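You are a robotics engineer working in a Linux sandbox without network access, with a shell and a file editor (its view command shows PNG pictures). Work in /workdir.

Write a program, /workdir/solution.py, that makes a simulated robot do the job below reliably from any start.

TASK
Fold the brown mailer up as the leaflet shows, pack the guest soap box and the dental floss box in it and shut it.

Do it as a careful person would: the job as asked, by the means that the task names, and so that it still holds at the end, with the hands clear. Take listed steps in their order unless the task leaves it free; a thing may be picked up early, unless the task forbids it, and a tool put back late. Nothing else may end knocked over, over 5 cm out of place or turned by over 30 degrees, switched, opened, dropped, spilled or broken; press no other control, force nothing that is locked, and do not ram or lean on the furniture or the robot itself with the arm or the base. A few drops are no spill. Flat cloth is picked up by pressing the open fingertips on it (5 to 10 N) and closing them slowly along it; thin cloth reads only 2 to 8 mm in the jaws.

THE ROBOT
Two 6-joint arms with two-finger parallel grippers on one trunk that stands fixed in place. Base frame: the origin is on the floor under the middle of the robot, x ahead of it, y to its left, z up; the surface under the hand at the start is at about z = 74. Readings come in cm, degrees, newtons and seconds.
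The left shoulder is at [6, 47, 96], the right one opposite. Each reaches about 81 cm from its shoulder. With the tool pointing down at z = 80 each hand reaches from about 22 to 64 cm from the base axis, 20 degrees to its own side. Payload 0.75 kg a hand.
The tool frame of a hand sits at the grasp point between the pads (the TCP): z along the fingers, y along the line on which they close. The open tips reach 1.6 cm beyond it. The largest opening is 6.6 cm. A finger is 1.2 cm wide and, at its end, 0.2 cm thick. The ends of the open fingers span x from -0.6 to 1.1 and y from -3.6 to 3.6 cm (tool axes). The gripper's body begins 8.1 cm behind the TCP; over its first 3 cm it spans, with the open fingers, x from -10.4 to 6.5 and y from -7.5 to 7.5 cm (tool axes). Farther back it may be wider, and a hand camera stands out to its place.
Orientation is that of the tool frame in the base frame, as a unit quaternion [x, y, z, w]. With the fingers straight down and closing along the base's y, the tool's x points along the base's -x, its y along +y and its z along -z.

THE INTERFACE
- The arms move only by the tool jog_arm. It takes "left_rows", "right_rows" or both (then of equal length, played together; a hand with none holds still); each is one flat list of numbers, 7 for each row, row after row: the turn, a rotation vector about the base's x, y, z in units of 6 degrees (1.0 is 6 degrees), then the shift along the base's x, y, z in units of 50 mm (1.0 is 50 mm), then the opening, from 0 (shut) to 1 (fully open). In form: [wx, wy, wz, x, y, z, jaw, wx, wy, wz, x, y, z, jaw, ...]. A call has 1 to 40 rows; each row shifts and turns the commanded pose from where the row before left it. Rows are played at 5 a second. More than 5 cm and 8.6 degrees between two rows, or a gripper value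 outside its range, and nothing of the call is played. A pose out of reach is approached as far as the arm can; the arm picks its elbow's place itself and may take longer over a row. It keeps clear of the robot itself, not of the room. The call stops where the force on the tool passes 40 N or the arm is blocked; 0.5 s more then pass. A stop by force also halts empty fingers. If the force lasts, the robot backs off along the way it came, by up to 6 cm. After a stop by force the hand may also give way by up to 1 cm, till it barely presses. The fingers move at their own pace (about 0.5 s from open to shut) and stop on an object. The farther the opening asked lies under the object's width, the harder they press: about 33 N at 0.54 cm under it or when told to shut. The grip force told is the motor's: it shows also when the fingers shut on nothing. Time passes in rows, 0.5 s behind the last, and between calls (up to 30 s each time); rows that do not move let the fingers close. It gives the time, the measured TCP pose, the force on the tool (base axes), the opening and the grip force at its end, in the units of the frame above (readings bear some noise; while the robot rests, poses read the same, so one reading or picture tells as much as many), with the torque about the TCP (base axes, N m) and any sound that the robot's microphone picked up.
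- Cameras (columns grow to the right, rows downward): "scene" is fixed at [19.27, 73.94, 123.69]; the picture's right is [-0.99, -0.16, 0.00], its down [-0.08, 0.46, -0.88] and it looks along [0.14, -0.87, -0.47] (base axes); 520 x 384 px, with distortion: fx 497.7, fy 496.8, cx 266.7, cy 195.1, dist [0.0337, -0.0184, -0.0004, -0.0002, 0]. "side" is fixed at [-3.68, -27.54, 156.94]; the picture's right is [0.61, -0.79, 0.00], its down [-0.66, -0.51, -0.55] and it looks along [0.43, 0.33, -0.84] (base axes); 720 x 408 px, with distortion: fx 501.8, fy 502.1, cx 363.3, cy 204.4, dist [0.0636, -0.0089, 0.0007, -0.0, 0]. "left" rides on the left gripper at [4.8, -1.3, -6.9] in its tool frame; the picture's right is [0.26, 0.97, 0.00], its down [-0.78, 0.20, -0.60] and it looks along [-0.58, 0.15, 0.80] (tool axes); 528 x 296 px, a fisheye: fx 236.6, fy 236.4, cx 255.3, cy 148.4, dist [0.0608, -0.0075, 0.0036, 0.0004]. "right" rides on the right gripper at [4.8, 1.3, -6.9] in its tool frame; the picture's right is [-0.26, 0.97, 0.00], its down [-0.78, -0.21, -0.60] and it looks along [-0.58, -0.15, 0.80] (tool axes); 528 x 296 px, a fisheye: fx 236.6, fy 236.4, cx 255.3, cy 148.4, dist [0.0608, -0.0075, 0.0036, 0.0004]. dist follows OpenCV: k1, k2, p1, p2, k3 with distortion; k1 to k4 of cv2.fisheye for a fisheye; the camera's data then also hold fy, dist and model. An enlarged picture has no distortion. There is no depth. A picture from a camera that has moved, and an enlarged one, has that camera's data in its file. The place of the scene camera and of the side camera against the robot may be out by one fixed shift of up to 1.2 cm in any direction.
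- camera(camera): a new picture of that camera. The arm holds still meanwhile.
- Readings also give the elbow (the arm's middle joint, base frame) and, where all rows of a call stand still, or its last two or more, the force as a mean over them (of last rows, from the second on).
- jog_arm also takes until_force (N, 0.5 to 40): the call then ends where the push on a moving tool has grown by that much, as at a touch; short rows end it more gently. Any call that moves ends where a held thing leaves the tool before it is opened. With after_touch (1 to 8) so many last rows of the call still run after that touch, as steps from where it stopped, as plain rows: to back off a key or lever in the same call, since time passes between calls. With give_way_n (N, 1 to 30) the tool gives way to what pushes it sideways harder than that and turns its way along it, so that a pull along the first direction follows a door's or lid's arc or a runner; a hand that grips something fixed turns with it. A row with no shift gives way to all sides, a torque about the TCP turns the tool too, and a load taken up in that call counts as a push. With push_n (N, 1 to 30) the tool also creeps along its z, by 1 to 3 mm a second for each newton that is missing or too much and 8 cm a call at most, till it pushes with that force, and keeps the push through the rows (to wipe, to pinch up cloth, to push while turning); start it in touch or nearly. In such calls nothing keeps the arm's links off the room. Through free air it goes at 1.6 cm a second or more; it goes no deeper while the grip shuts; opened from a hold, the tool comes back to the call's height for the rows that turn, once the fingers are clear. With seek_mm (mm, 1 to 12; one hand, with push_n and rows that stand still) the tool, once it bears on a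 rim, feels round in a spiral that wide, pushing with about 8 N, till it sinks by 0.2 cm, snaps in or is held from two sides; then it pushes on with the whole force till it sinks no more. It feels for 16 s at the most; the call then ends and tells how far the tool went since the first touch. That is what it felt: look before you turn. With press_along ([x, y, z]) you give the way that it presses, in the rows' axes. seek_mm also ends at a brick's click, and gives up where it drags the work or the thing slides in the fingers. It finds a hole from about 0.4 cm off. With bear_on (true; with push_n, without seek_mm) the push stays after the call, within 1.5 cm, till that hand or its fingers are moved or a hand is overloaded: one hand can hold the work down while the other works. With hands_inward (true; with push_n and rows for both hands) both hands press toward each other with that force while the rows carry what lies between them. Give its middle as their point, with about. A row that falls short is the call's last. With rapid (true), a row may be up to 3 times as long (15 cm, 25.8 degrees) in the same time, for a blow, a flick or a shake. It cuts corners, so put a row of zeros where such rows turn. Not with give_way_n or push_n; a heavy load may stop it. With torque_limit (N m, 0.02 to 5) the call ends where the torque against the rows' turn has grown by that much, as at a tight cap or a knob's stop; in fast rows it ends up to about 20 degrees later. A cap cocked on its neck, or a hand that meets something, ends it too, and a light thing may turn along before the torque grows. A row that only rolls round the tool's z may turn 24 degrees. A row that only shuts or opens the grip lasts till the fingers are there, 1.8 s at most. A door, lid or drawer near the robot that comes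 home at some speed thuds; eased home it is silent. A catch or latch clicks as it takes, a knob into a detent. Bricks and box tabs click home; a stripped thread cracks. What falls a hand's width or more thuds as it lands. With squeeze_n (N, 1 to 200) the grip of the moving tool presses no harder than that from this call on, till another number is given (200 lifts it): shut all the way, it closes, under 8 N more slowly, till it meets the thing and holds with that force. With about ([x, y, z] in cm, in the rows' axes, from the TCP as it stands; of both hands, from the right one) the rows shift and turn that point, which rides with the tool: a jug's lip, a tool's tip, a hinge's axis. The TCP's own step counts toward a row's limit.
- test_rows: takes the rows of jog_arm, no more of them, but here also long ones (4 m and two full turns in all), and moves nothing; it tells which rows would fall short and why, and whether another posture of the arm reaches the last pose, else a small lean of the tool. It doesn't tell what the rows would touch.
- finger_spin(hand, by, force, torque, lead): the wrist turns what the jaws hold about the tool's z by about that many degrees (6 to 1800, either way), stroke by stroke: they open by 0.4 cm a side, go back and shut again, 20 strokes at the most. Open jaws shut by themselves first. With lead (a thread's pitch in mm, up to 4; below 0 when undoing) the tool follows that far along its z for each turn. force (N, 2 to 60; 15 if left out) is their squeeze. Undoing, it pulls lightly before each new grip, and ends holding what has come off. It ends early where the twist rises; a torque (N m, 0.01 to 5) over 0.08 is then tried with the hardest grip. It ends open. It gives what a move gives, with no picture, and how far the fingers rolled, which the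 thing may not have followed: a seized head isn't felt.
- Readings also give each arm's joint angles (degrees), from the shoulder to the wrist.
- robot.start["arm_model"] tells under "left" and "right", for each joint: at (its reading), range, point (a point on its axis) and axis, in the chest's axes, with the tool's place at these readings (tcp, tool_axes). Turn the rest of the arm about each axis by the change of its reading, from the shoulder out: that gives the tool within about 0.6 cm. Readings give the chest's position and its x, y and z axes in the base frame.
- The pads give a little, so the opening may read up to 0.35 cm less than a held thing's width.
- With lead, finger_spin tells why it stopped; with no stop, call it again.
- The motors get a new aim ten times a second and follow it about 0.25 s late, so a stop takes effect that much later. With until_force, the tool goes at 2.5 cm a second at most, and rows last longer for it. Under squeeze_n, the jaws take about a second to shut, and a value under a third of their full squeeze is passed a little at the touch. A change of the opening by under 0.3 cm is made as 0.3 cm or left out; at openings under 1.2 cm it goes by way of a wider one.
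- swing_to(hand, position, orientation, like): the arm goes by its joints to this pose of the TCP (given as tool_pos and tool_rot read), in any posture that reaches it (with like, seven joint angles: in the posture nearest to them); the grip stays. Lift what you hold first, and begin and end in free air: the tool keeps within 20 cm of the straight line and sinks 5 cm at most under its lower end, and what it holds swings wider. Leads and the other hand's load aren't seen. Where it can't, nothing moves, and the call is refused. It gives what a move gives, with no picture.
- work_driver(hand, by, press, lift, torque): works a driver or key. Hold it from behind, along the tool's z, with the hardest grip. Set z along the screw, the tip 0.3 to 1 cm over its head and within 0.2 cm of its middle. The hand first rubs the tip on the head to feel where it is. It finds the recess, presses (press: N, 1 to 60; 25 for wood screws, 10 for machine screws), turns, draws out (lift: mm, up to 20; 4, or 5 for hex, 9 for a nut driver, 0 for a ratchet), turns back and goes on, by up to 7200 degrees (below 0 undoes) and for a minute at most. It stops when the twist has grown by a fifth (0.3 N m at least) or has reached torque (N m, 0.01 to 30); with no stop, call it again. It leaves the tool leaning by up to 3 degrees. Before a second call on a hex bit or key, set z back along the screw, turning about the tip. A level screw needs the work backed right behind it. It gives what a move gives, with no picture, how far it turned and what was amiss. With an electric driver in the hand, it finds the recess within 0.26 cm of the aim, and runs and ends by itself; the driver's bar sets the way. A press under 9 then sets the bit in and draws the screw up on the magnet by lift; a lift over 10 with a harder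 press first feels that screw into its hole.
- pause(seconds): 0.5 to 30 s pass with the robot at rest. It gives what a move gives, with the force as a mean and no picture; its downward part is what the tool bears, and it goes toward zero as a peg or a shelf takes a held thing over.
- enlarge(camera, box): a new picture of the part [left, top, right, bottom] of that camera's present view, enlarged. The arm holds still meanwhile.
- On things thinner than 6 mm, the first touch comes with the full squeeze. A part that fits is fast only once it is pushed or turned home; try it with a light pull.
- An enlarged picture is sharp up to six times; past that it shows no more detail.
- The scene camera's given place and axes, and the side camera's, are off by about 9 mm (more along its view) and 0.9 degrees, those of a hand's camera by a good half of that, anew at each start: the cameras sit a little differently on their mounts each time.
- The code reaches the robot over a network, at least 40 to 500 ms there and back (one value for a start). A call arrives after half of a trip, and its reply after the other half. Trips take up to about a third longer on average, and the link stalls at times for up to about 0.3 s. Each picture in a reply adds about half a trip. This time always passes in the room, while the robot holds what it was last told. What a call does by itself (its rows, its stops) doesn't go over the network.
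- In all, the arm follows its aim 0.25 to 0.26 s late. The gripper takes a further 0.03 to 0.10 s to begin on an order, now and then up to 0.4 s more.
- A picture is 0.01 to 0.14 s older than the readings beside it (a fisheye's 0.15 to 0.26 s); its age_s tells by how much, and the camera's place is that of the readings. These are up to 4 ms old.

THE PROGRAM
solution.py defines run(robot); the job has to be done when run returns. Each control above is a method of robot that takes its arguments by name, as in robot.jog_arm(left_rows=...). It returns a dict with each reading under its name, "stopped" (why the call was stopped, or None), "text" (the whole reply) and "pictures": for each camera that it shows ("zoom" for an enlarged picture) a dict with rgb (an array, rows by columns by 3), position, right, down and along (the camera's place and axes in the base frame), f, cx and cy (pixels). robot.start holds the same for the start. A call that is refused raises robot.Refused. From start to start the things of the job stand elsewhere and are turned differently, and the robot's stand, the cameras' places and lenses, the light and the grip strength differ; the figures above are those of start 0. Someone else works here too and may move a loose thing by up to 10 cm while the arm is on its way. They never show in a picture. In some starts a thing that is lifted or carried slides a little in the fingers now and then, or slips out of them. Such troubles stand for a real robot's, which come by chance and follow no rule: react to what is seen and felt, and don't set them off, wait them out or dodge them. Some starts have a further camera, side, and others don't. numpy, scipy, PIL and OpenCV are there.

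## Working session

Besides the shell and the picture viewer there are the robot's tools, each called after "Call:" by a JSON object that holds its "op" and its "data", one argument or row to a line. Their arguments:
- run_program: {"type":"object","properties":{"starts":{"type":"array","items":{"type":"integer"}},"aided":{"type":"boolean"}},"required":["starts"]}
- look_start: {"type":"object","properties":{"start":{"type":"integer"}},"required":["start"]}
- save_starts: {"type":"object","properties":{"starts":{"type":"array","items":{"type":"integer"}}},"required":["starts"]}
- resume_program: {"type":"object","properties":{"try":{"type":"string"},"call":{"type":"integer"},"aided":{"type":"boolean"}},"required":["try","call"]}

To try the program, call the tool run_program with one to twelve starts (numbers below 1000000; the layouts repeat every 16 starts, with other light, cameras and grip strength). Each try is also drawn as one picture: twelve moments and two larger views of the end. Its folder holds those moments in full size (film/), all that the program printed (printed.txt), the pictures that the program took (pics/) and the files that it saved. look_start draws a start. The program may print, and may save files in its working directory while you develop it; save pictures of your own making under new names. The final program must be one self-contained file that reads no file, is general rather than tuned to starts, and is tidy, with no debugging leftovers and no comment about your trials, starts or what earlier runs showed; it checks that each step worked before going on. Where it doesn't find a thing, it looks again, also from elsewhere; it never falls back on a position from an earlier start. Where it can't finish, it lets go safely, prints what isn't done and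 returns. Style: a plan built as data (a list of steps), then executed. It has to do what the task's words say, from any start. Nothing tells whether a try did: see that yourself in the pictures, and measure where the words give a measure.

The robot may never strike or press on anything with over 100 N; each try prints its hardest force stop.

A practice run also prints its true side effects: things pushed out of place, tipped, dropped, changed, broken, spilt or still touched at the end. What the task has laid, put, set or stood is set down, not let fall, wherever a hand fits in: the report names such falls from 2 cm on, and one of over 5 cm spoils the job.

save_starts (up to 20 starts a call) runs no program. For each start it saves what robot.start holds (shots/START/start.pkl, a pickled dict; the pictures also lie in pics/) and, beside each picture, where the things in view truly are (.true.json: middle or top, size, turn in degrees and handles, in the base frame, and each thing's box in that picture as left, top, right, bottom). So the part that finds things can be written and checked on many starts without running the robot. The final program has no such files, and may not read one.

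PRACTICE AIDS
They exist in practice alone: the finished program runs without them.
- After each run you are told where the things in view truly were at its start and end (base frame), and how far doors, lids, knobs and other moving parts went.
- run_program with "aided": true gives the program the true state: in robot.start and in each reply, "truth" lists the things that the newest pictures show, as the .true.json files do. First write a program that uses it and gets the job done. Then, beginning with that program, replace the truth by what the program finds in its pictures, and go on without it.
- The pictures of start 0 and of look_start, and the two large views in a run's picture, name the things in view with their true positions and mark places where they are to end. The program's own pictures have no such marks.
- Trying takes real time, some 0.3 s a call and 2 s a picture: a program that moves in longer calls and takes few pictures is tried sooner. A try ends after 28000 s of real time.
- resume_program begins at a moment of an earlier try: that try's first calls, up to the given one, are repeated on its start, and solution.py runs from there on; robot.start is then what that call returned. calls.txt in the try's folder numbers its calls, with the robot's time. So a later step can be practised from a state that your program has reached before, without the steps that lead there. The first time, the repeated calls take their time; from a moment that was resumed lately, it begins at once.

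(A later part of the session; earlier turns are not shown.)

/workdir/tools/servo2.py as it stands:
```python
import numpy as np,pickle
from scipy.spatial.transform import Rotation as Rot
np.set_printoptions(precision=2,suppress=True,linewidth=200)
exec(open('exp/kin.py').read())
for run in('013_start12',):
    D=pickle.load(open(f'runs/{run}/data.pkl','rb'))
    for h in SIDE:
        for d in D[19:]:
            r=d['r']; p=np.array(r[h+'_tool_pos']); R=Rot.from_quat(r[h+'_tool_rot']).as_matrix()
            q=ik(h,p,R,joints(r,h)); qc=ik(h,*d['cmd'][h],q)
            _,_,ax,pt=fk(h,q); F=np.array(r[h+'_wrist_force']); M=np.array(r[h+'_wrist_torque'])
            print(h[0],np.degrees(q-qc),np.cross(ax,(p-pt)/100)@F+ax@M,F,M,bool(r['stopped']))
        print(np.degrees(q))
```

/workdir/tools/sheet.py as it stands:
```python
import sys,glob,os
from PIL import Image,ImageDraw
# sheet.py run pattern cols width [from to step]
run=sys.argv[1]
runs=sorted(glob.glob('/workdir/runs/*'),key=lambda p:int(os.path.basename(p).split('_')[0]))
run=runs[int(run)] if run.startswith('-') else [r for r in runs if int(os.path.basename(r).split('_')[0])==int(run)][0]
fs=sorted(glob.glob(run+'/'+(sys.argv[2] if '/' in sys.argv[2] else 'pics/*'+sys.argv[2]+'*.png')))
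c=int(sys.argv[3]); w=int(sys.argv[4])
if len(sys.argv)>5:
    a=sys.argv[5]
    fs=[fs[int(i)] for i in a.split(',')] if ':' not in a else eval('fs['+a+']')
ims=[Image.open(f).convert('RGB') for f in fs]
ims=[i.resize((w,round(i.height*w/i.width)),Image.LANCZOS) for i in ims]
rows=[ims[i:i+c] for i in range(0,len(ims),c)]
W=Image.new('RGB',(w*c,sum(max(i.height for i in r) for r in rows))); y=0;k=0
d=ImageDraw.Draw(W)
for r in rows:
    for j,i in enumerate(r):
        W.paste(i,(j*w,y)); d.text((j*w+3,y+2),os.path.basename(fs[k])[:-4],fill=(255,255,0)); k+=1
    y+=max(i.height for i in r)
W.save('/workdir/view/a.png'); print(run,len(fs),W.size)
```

View /workdir/runs/012_start1/film.png

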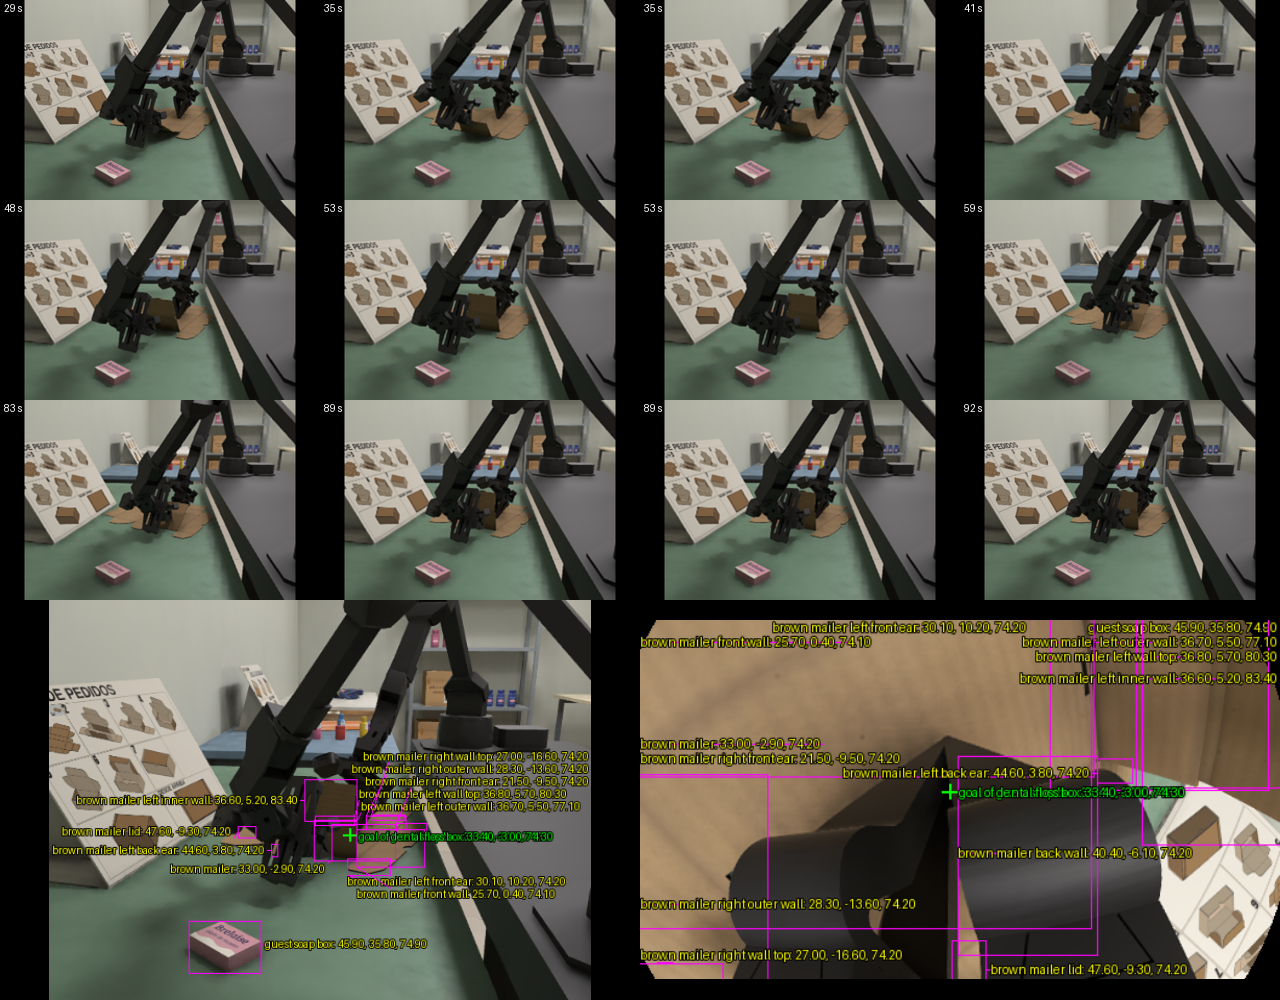

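```bash
cd /workdir && cat runs/012_start1/log.txt | cut -c1-220; cat runs/012_start1/printed.txt | tail -30 | cut -c1-300; cat runs/011_start1/log.txt | cut -c1-200 | head -50
```

```text
push l tip [0.58 6.81 3.35] cmd [0.   4.9  2.55] F [-8.8, 19.6, 17.1] w 0.0
push M [32.9, -1.2, 74.2] -114.0 0 {'lwt': 8.8, 'low': 141.5, 'liw': 9.0}
rel M [32.9, -1.3, 74.1] -114.0 0 {'lwt': 8.8, 'low': 75.9, 'liw': 9.0}
push l tip [0.59 6.67 3.36] cmd [0.   4.9  2.55] F [-9.1, 20.7, 17.2] w 0.0
push M [33.0, -1.4, 74.1] -114.0 0 {'lwt': 8.7, 'low': 141.5, 'liw': 9.0}
rel M [33.0, -1.4, 74.1] -114.0 0 {'lwt': 8.7, 'low': 78.5, 'liw': 9.0}
push l tip [0.56 6.68 3.29] cmd [0.   4.9  2.55] F [-8.9, 19.9, 16.6] w 0.0
push M [33.1, -1.5, 74.1] -115.0 0 {'lwt': 8.7, 'low': 141.4, 'liw': 9.0}
rel M [33.1, -1.6, 74.1] -115.0 0 {'lwt': 8.7, 'low': 84.2, 'liw': 9.0}
  STOP stopped in row 6 (left hand): the force on the tool passed its limit at 40 N (the readings are from after the stop); the commanded pose is now the measured one
push l tip [1.04 6.8  3.09] cmd [1.04 6.8  3.09] F [6.5, -3.5, -0.4] w 0.0
push M [33.4, -2.3, 74.1] -116.0 0 {'lwt': 8.6, 'low': 138.3, 'liw': 8.9}
rel M [33.4, -2.3, 74.1] -116.0 0 {'lwt': 8.6, 'low': 84.3, 'liw': 8.9}
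push l tip [-1.03  8.31  3.65] cmd [0.   8.02 4.73] F [0.6, -0.3, -5.2] w 0.0
push M [33.0, -2.9, 74.2] -114.0 0 {'lwt': 8.6, 'low': 84.6, 'liw': 8.9}
rel M [33.0, -2.9, 74.2] -114.0 0 {'lwt': 8.6, 'low': 84.3, 'liw': 8.9}
hold r tip [-0.34 -1.5   0.53] cmd [-0.36 -1.81 -0.59] F [-5.0, -9.0, 16.0] w 0.0
in M [32.6, -0.8, 74.1] -112.0 0 {'liw': 26.4, 'lwt': 26.0, 'low': 7.7}
push l tip [ 1.56 14.65  5.21] cmd [ 0.   11.11  4.  ] F [-3.6, 18.4, 13.0] w 0.0
push M [32.8, -0.9, 74.1] -113.0 0 {'liw': 9.6, 'lwt': 10.6, 'low': 39.8}
rel M [32.7, -1.0, 74.1] -113.0 0 {'liw': 9.6, 'lwt': 9.3, 'low': 16.4}
push l tip [0.22 9.99 4.12] cmd [0.  8.8 4. ] F [-2.2, 3.7, -0.1] w 0.0
push M [32.7, -1.0, 74.1] -113.0 0 {'liw': 9.1, 'lwt': 8.9, 'low': 85.8}
rel M [32.7, -1.0, 74.1] -113.0 0 {'liw': 9.1, 'lwt': 8.9, 'low': 39.4}
push l tip [0.36 7.57 4.75] cmd [0.   6.55 4.2 ] F [-3.8, 5.0, 2.3] w 0.0
push M [32.7, -1.0, 74.1] -113.0 0 {'liw': 9.1, 'lwt': 8.9, 'low': 121.3}
rel M [32.7, -1.0, 74.1] -113.0 0 {'liw': 9.1, 'lwt': 8.9, 'low': 59.2}
push l tip [1.01 6.91 3.55] cmd [-0.    4.9   2.55] F [-7.2, 14.5, 10.7] w 0.0
push M [32.7, -1.0, 74.1] -113.0 0 {'liw': 9.1, 'lwt': 8.8, 'low': 140.9}
rel M [32.7, -1.0, 74.1] -113.0 0 {'liw': 9.1, 'lwt': 8.8, 'low': 71.3}
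wait M [32.7, -1.0, 74.1] -113.0 0 {'liw': 9.1, 'lwt': 8.8, 'low': 71.3}
```

```bash
cd /workdir && python3 tools/servo.py | cut -c1-200 | head -40; python3 tools/servo2.py | cut -c1-200
```

```text
013_start12 left off [0.1  0.1  0.79] dead [0.13 0.79 0.43 0.27 0.21 0.24] g [ 0.13  0.11  0.31 -0.58] rms [0.11 0.14 0.23 0.1  0.29 0.18]
  start dq [ 0.21  0.87  0.11 -0.08  0.09 -0.14] [ 0.    7.35  3.66  0.   -0.01  0.  ]
013_start12 right off [-0.04 -0.16  0.73] dead [ 0.26  0.83  0.29  0.2  -0.04  0.35] g [ 0.19 -0.03  0.26  0.92] rms [0.09 0.13 0.22 0.22 0.28 0.33]
  start dq [ 0.09  1.11 -0.24  0.05  0.02 -0.14] [ 0.    6.66  3.62 -0.   -0.01  0.  ]
013_start23 left off [-0.02  0.14  0.75] dead [0.23 0.8  0.42 0.21 0.33 0.33] g [ 0.19 -0.06  0.94 -0.93] rms [0.06 0.1  0.18 0.18 0.23 0.23]
  start dq [ 0.04  1.08 -0.17  0.12  0.05 -0.09] [ 0.    6.71  3.65 -0.   -0.01  0.  ]
    [ -1.   2.  12.  -0. -16.  -1.] [-0.04  0.66 -0.76  0.21  0.41 -0.58] [ 6.5  3.5 -0.   0. ] [ 0.2 -1.6 -1.6 -0.1  0.2 -0. ]
    [ -6.   2.  14.  22. -24. -23.] [ 0.18  1.76 -0.75 -0.29  0.53  0.13] [ 6.2  3.1 -0.1  0.1] [-0.5 -0.4 -2.8 -0.1  0.2 -0.1]
    [ -6.   6.   9.  50.  -7. -54.] [ 0.34  0.46 -0.59 -0.62  0.32  0.47] [ 5.9  2.6 -0.2 -0. ] [-0.5 -2.  -1.9 -0.1  0.2 -0.1]
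    [-9.  6. -4.  3. 18. -7.] [ 0.32  0.36  0.29 -0.37 -0.34  0.23] [ 6.   2.3 -0.3 -0.3] [ 0.8 -0.3  1.8 -0.1 -0.2 -0.1]
    [ -0.  -7.  -3.  -6.   7. -30.] [ 0.3   2.02  0.17 -0.12 -0.08  0.34] [ 5.8  2.7 -0.3 -0.2] [ 0.   2.3  1.8  0.1 -0.2  0. ]
    [ -0.   0.  -1.  -1.   1. -39.] [ 0.24  1.7   0.22 -0.12 -0.03  0.67] [ 5.9  2.7 -0.3 -0.2] [ 0.1  2.   1.6  0.1 -0.2  0.1]
    [  9.  10. -15. -28.   1.  28.] [-0.11  0.79 -0.06  0.02  0.53 -0.33] [ 6.8  3.  -0.2 -0. ] [ 0.3  0.4  2.7  0.1 -0.   0. ]
    [  7.   2.  -5. -22.  11.  19.] [-0.15  0.61  0.21  0.47  0.16 -0.62] [ 6.9  3.1 -0.  -0. ] [ 0.   1.2  3.6  0.1 -0.2  0. ]
    [  5. -14.   8.  -1.   6.  46.] [-0.27  1.78 -0.37  0.5  -0.52 -0.62] [ 5.7  3.2 -0.  -0. ] [-0.1  0.3 -2.4  0.  -0.2 -0. ]
    [  1.  10.   3.  -2. -12.  82.] [-0.03  0.41 -0.67 -0.12  0.42  0.17] [6.  2.8 0.  0. ] [-0.1 -1.7 -1.8  0.1  0.2  0. ]
    [ -4.  -1. -12.   0.  14.  46.] [ 0.27  1.71  0.57 -0.25 -0.32 -0.35] [ 6.3  3.1  0.  -0. ] [ 0.4  2.3  1.4 -0.1 -0.2 -0. ]
    [ -3.   3.   7.  21. -19. -19.] [ 0.33  0.39 -0.47 -0.79  0.22  0.54] [ 6.2  3.  -0.1  0.1] [ 0.2 -1.7 -1.6 -0.   0.2 -0. ]
    [ -8.  13. -31.   8.  35.  38.] [ 0.16  0.77 -0.06 -0.35  0.13 -0.29] [ 7.5  3.3 -0.2 -0.1] [ 0.8  1.2  3.2 -0.1 -0.2 -0. ]
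    [  1.  14. -14.  -3.  11. -67.] [-0.01  0.66  0.32 -0.03 -0.31  0.01] [ 8.2  3.1 -0.2 -0.3] [ 0.6  1.2  3.3  0.  -0.2  0. ]
    [ -0.  -3.  -4.   1.   7. -58.] [ 0.14  2.41  0.21 -0.1  -0.09  0.36] [ 8.2  3.2 -0.2 -0.3] [ 0.1  2.2  0.7 -0.1 -0.2 -0. ]
    [ 25. -11.  28. -66. -27.  66.] [-0.25  1.97 -0.53  0.51  0.17 -0.58] [6.4 3.3 0.2 0.1] [ 0.5 -0.4 -3.1  0.   0.2  0. ]
    [ 0.  7.  2. -5. -8. 51.] [-0.2   0.35  0.04  0.06 -0.37 -0.29] [6.5 3.  0.2 0.1] [-0.1 -1.5 -1.2  0.1  0.2  0. ]
    [-10.   1.  -5.  34.  20. -76.] [ 0.17  1.72  0.67 -0.   -0.49 -0.18] [ 6.1  3.  -0.1  0.1] [ 0.5  2.4  1.6 -0.  -0.2 -0. ]
    [ 6.  9.  1. -5. -7.  9.] [-0.2   0.3  -0.13  0.31  0.02 -0.27] [ 6.4  2.7 -0.1  0.1] [-0.3 -1.5 -1.3  0.1  0.3  0.1]
    [ 0.  3.  0.  1. -3. -1.] [-0.15  0.4  -0.3  -0.12  0.18 -0.23] [ 6.5  2.5 -0.   0.1] [ 0.1 -2.  -1.6 -0.   0.2 -0. ]
013_start23 right off [-0.01 -0.1   0.69] dead [0.14 0.69 0.44 0.14 0.22 0.26] g [ 0.2  -0.01  0.58  0.02] rms [0.07 0.1  0.14 0.14 0.2  0.17]
  start dq [ 0.11  0.92  0.05 -0.06  0.02 -0.23] [ 0.    6.03  3.66  0.   -0.01  0.  ]
l [-0.35 -1.42  1.14  0.68 -0.71 -0.75] [-0.01 -1.64 -1.5   0.22 -0.34  0.08] [ 1.3 -1.8  3.1] [0.05 0.19 0.04] False
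l [-0.18 -1.48  1.49  0.36 -0.94 -0.4 ] [-0.2  -1.73 -1.22 -0.06 -0.19 -0.06] [ 1.2 -0.6  3.6] [ 0.14  0.08 -0.07] False
l [-0.24 -1.47  1.59  0.42 -1.04 -0.53] [ 0.16 -1.3  -0.86  0.01 -0.07 -0.06] [ 0.4 -0.8  2.8] [ 0.14  0.09 -0.08] False
l [-0.35 -2.25  1.51  0.53 -0.17 -0.73] [-0.1  -5.87 -0.24 -0.06  1.54 -0.12] [-4.8  7.2 17.2] [ 0.2   0.25 -0.17] False
l [0. 0. 0. 0. 0. 0.] [ 0.09 -1.9  -0.37 -0.01  0.23 -0.09] [-1.3  1.7  4.9] [-0.08 -0.03 -0.09] True
l [-0.25 -2.05  1.01 -0.15  0.43 -0.16] [ 0.1  -6.98  3.29  0.03  3.83 -0.01] [-13.7  17.6  25.1] [-0.07  0.22 -0.05] False
l [-0.07  0.27  0.53 -0.4  -0.45  0.27] [-0.02  1.29  1.88 -0.06  0.7   0.03] [-2.6  3.3 -1.3] [-0.13 -0.08  0.04] False
l [-0.03  1.01  0.47 -0.19 -0.25  0.23] [-0.05  2.75  1.52  0.    0.04  0.09] [-0.4  0.3 -6.2] [-0.15 -0.09  0.11] False
l [ 0.31  0.8  -0.32 -0.23 -0.33  0.69] [-0.35  1.35 -1.16  0.04 -0.93 -0.06] [ 4.3 -4.3 -5.5] [ 0.04 -0.1  -0.01] False
l [ 0.19 -0.64 -0.14 -0.15  0.16  0.53] [-0.11 -1.33 -0.63  0.03  0.15 -0.06] [0.3 0.5 3.2] [ 0.02  0.12 -0.14] False
l [ 0.08 -0.99  0.07  0.07  0.41  0.43] [ 0.13 -3.69  0.34 -0.07  1.14 -0.06] [-4.3  5.8 11.6] [ 0.    0.21 -0.19] False
l [-0.06 -1.94  0.33  0.36  0.74  0.24] [ 0.41 -7.66  1.16 -0.1   2.41 -0.01] [-10.5  12.8  24.4] [-0.04  0.27 -0.18] False
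l [-0.  0.  0.  0.  0.  0.] [0.21 0.01 0.25 0.08 0.19 0.09] [-0.9  0.2  0.3] [-0.06  0.05  0.07] True
l [ 0.19 -1.73 -0.06  0.77  0.16  0.1 ] [ 0.82 -8.43 -1.87  0.58  1.72  0.12] [-6.3  5.3 22.1] [-0.13  0.23  0.  ] False
l [ 0.32  0.48 -0.44  0.61 -0.59 -0.41] [-0.02 -1.5  -3.42  0.65 -0.9   0.09] [ 4.9 -6.8 -0.6] [-0.08 -0.09  0.15] False
l [-0.02  1.01  0.12 -0.04 -0.46 -0.44] [-0.77  1.64 -1.51  0.18 -1.29  0.05] [ 5.7 -5.  -7. ] [-0.03 -0.12  0.12] False
[ 43.04  30.34 112.53  53.67  26.49  -3.78]
r [-0.32 -1.33  0.88  0.56 -0.36 -0.52] [-0.01 -1.67 -1.2   0.15 -0.08  0.03] [0.8 0.8 4.1] [-0.09  0.22  0.01] False
r [-0.26 -1.39  1.11  0.38 -0.55 -0.36] [ 0.1  -1.78 -1.37  0.05 -0.21 -0.05] [1.  1.2 4. ] [-0.13  0.11  0.07] False
r [-0.3  -1.32  1.1   0.55 -0.51 -0.44] [-0.1  -1.5  -1.16  0.07 -0.16  0.02] [1.2 0.9 3.4] [-0.13  0.16  0.01] False
r [-0.39 -2.28  1.19  0.41  0.28 -0.29] [-0.25 -7.42 -0.98 -0.03  1.43 -0.09] [-4.8 -6.6 22.8] [-0.23  0.32  0.15] False
r [0. 0. 0. 0. 0. 0.] [ 0.54 -0.62 -0.23  0.17  0.19  0.02] [-0.9  0.9  1.9] [-0.09  0.14  0.01] True
r [-0.32 -2.    0.57  0.    0.82  0.18] [-0.1  -7.56  3.56 -0.11  3.85  0.03] [-15.1 -16.7  29.5] [-0.07  0.15  0.  ] False
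r [-0.14  0.53  0.1  -0.23 -0.33  0.44] [-0.15  0.48  0.15  0.   -0.2   0.03] [ 0.1 -0.2 -1.7] [ 0.17 -0.16 -0.06] False
r [-0.23  0.86  0.29 -0.05 -0.    0.2 ] [-0.31  2.2   0.38 -0.08 -0.56  0.01] [ 1.9  1.1 -6.9] [ 0.19 -0.15 -0.04] False
r [ 0.05  0.94 -0.62 -0.84  0.4   1.45] [-0.62  0.69 -2.08  0.24 -0.98 -0.04] [ 6.4  4.2 -4.9] [0.03 0.14 0.13] False
r [ 0.11 -0.43 -0.36 -0.71  0.23  1.24] [ 0.42 -0.98 -0.55  0.08  0.41 -0.06] [-0.2  0.7  2.5] [0.07 0.16 0.16] False
r [ 0.04 -0.52 -0.04 -0.54  0.33  1.11] [ 0.26 -1.58  0.28 -0.07  0.72 -0.05] [-2.3 -2.1  5.7] [0.06 0.16 0.15] False
r [-0.11 -1.36  0.03 -0.46  0.73  0.91] [-0.23 -5.77  0.65 -0.12  1.61 -0.02] [-6.8 -8.5 19.8] [-0.01  0.15  0.11] False
r [0. 0. 0. 0. 0. 0.] [-0.69 -1.2  -0.2  -0.04  0.05 -0.03] [ 0.3 -2.4  3.6] [0.04 0.08 0.09] True
r [-0.14 -1.07 -0.36  0.32  0.74  0.29] [ 0.57 -4.38 -1.2   0.52  1.32  0.16] [-3.  -1.  12.2] [ 0.3   0.21 -0.06] False
r [-0.02  1.04 -0.36  0.21 -0.08 -0.51] [-0.23  0.69 -1.8   0.33 -0.94  0.03] [ 4.5  4.5 -5.2] [-0.05 -0.18 -0.14] False
r [-0.    1.11 -0.37  0.   -0.08 -0.19] [-0.45  1.43 -1.23  0.17 -1.1   0.03] [ 4.6  3.8 -6.5] [-0.05 -0.17 -0.13] False
[ 35.66  26.02 121.24  59.99  27.9  -17.35]
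```

```bash
cd /workdir && ls runs/013_start12/pics | head -8; python3 tools/sheet.py 13 left 3 440 0,1,3,5,7,10,12,13,15
```

```text
000_left.json
000_left.png
000_right.json
000_right.png
000_scene.json
000_scene.png
000_side.json
000_side.png
/workdir/runs/013_start12 9 (1320, 741)
```

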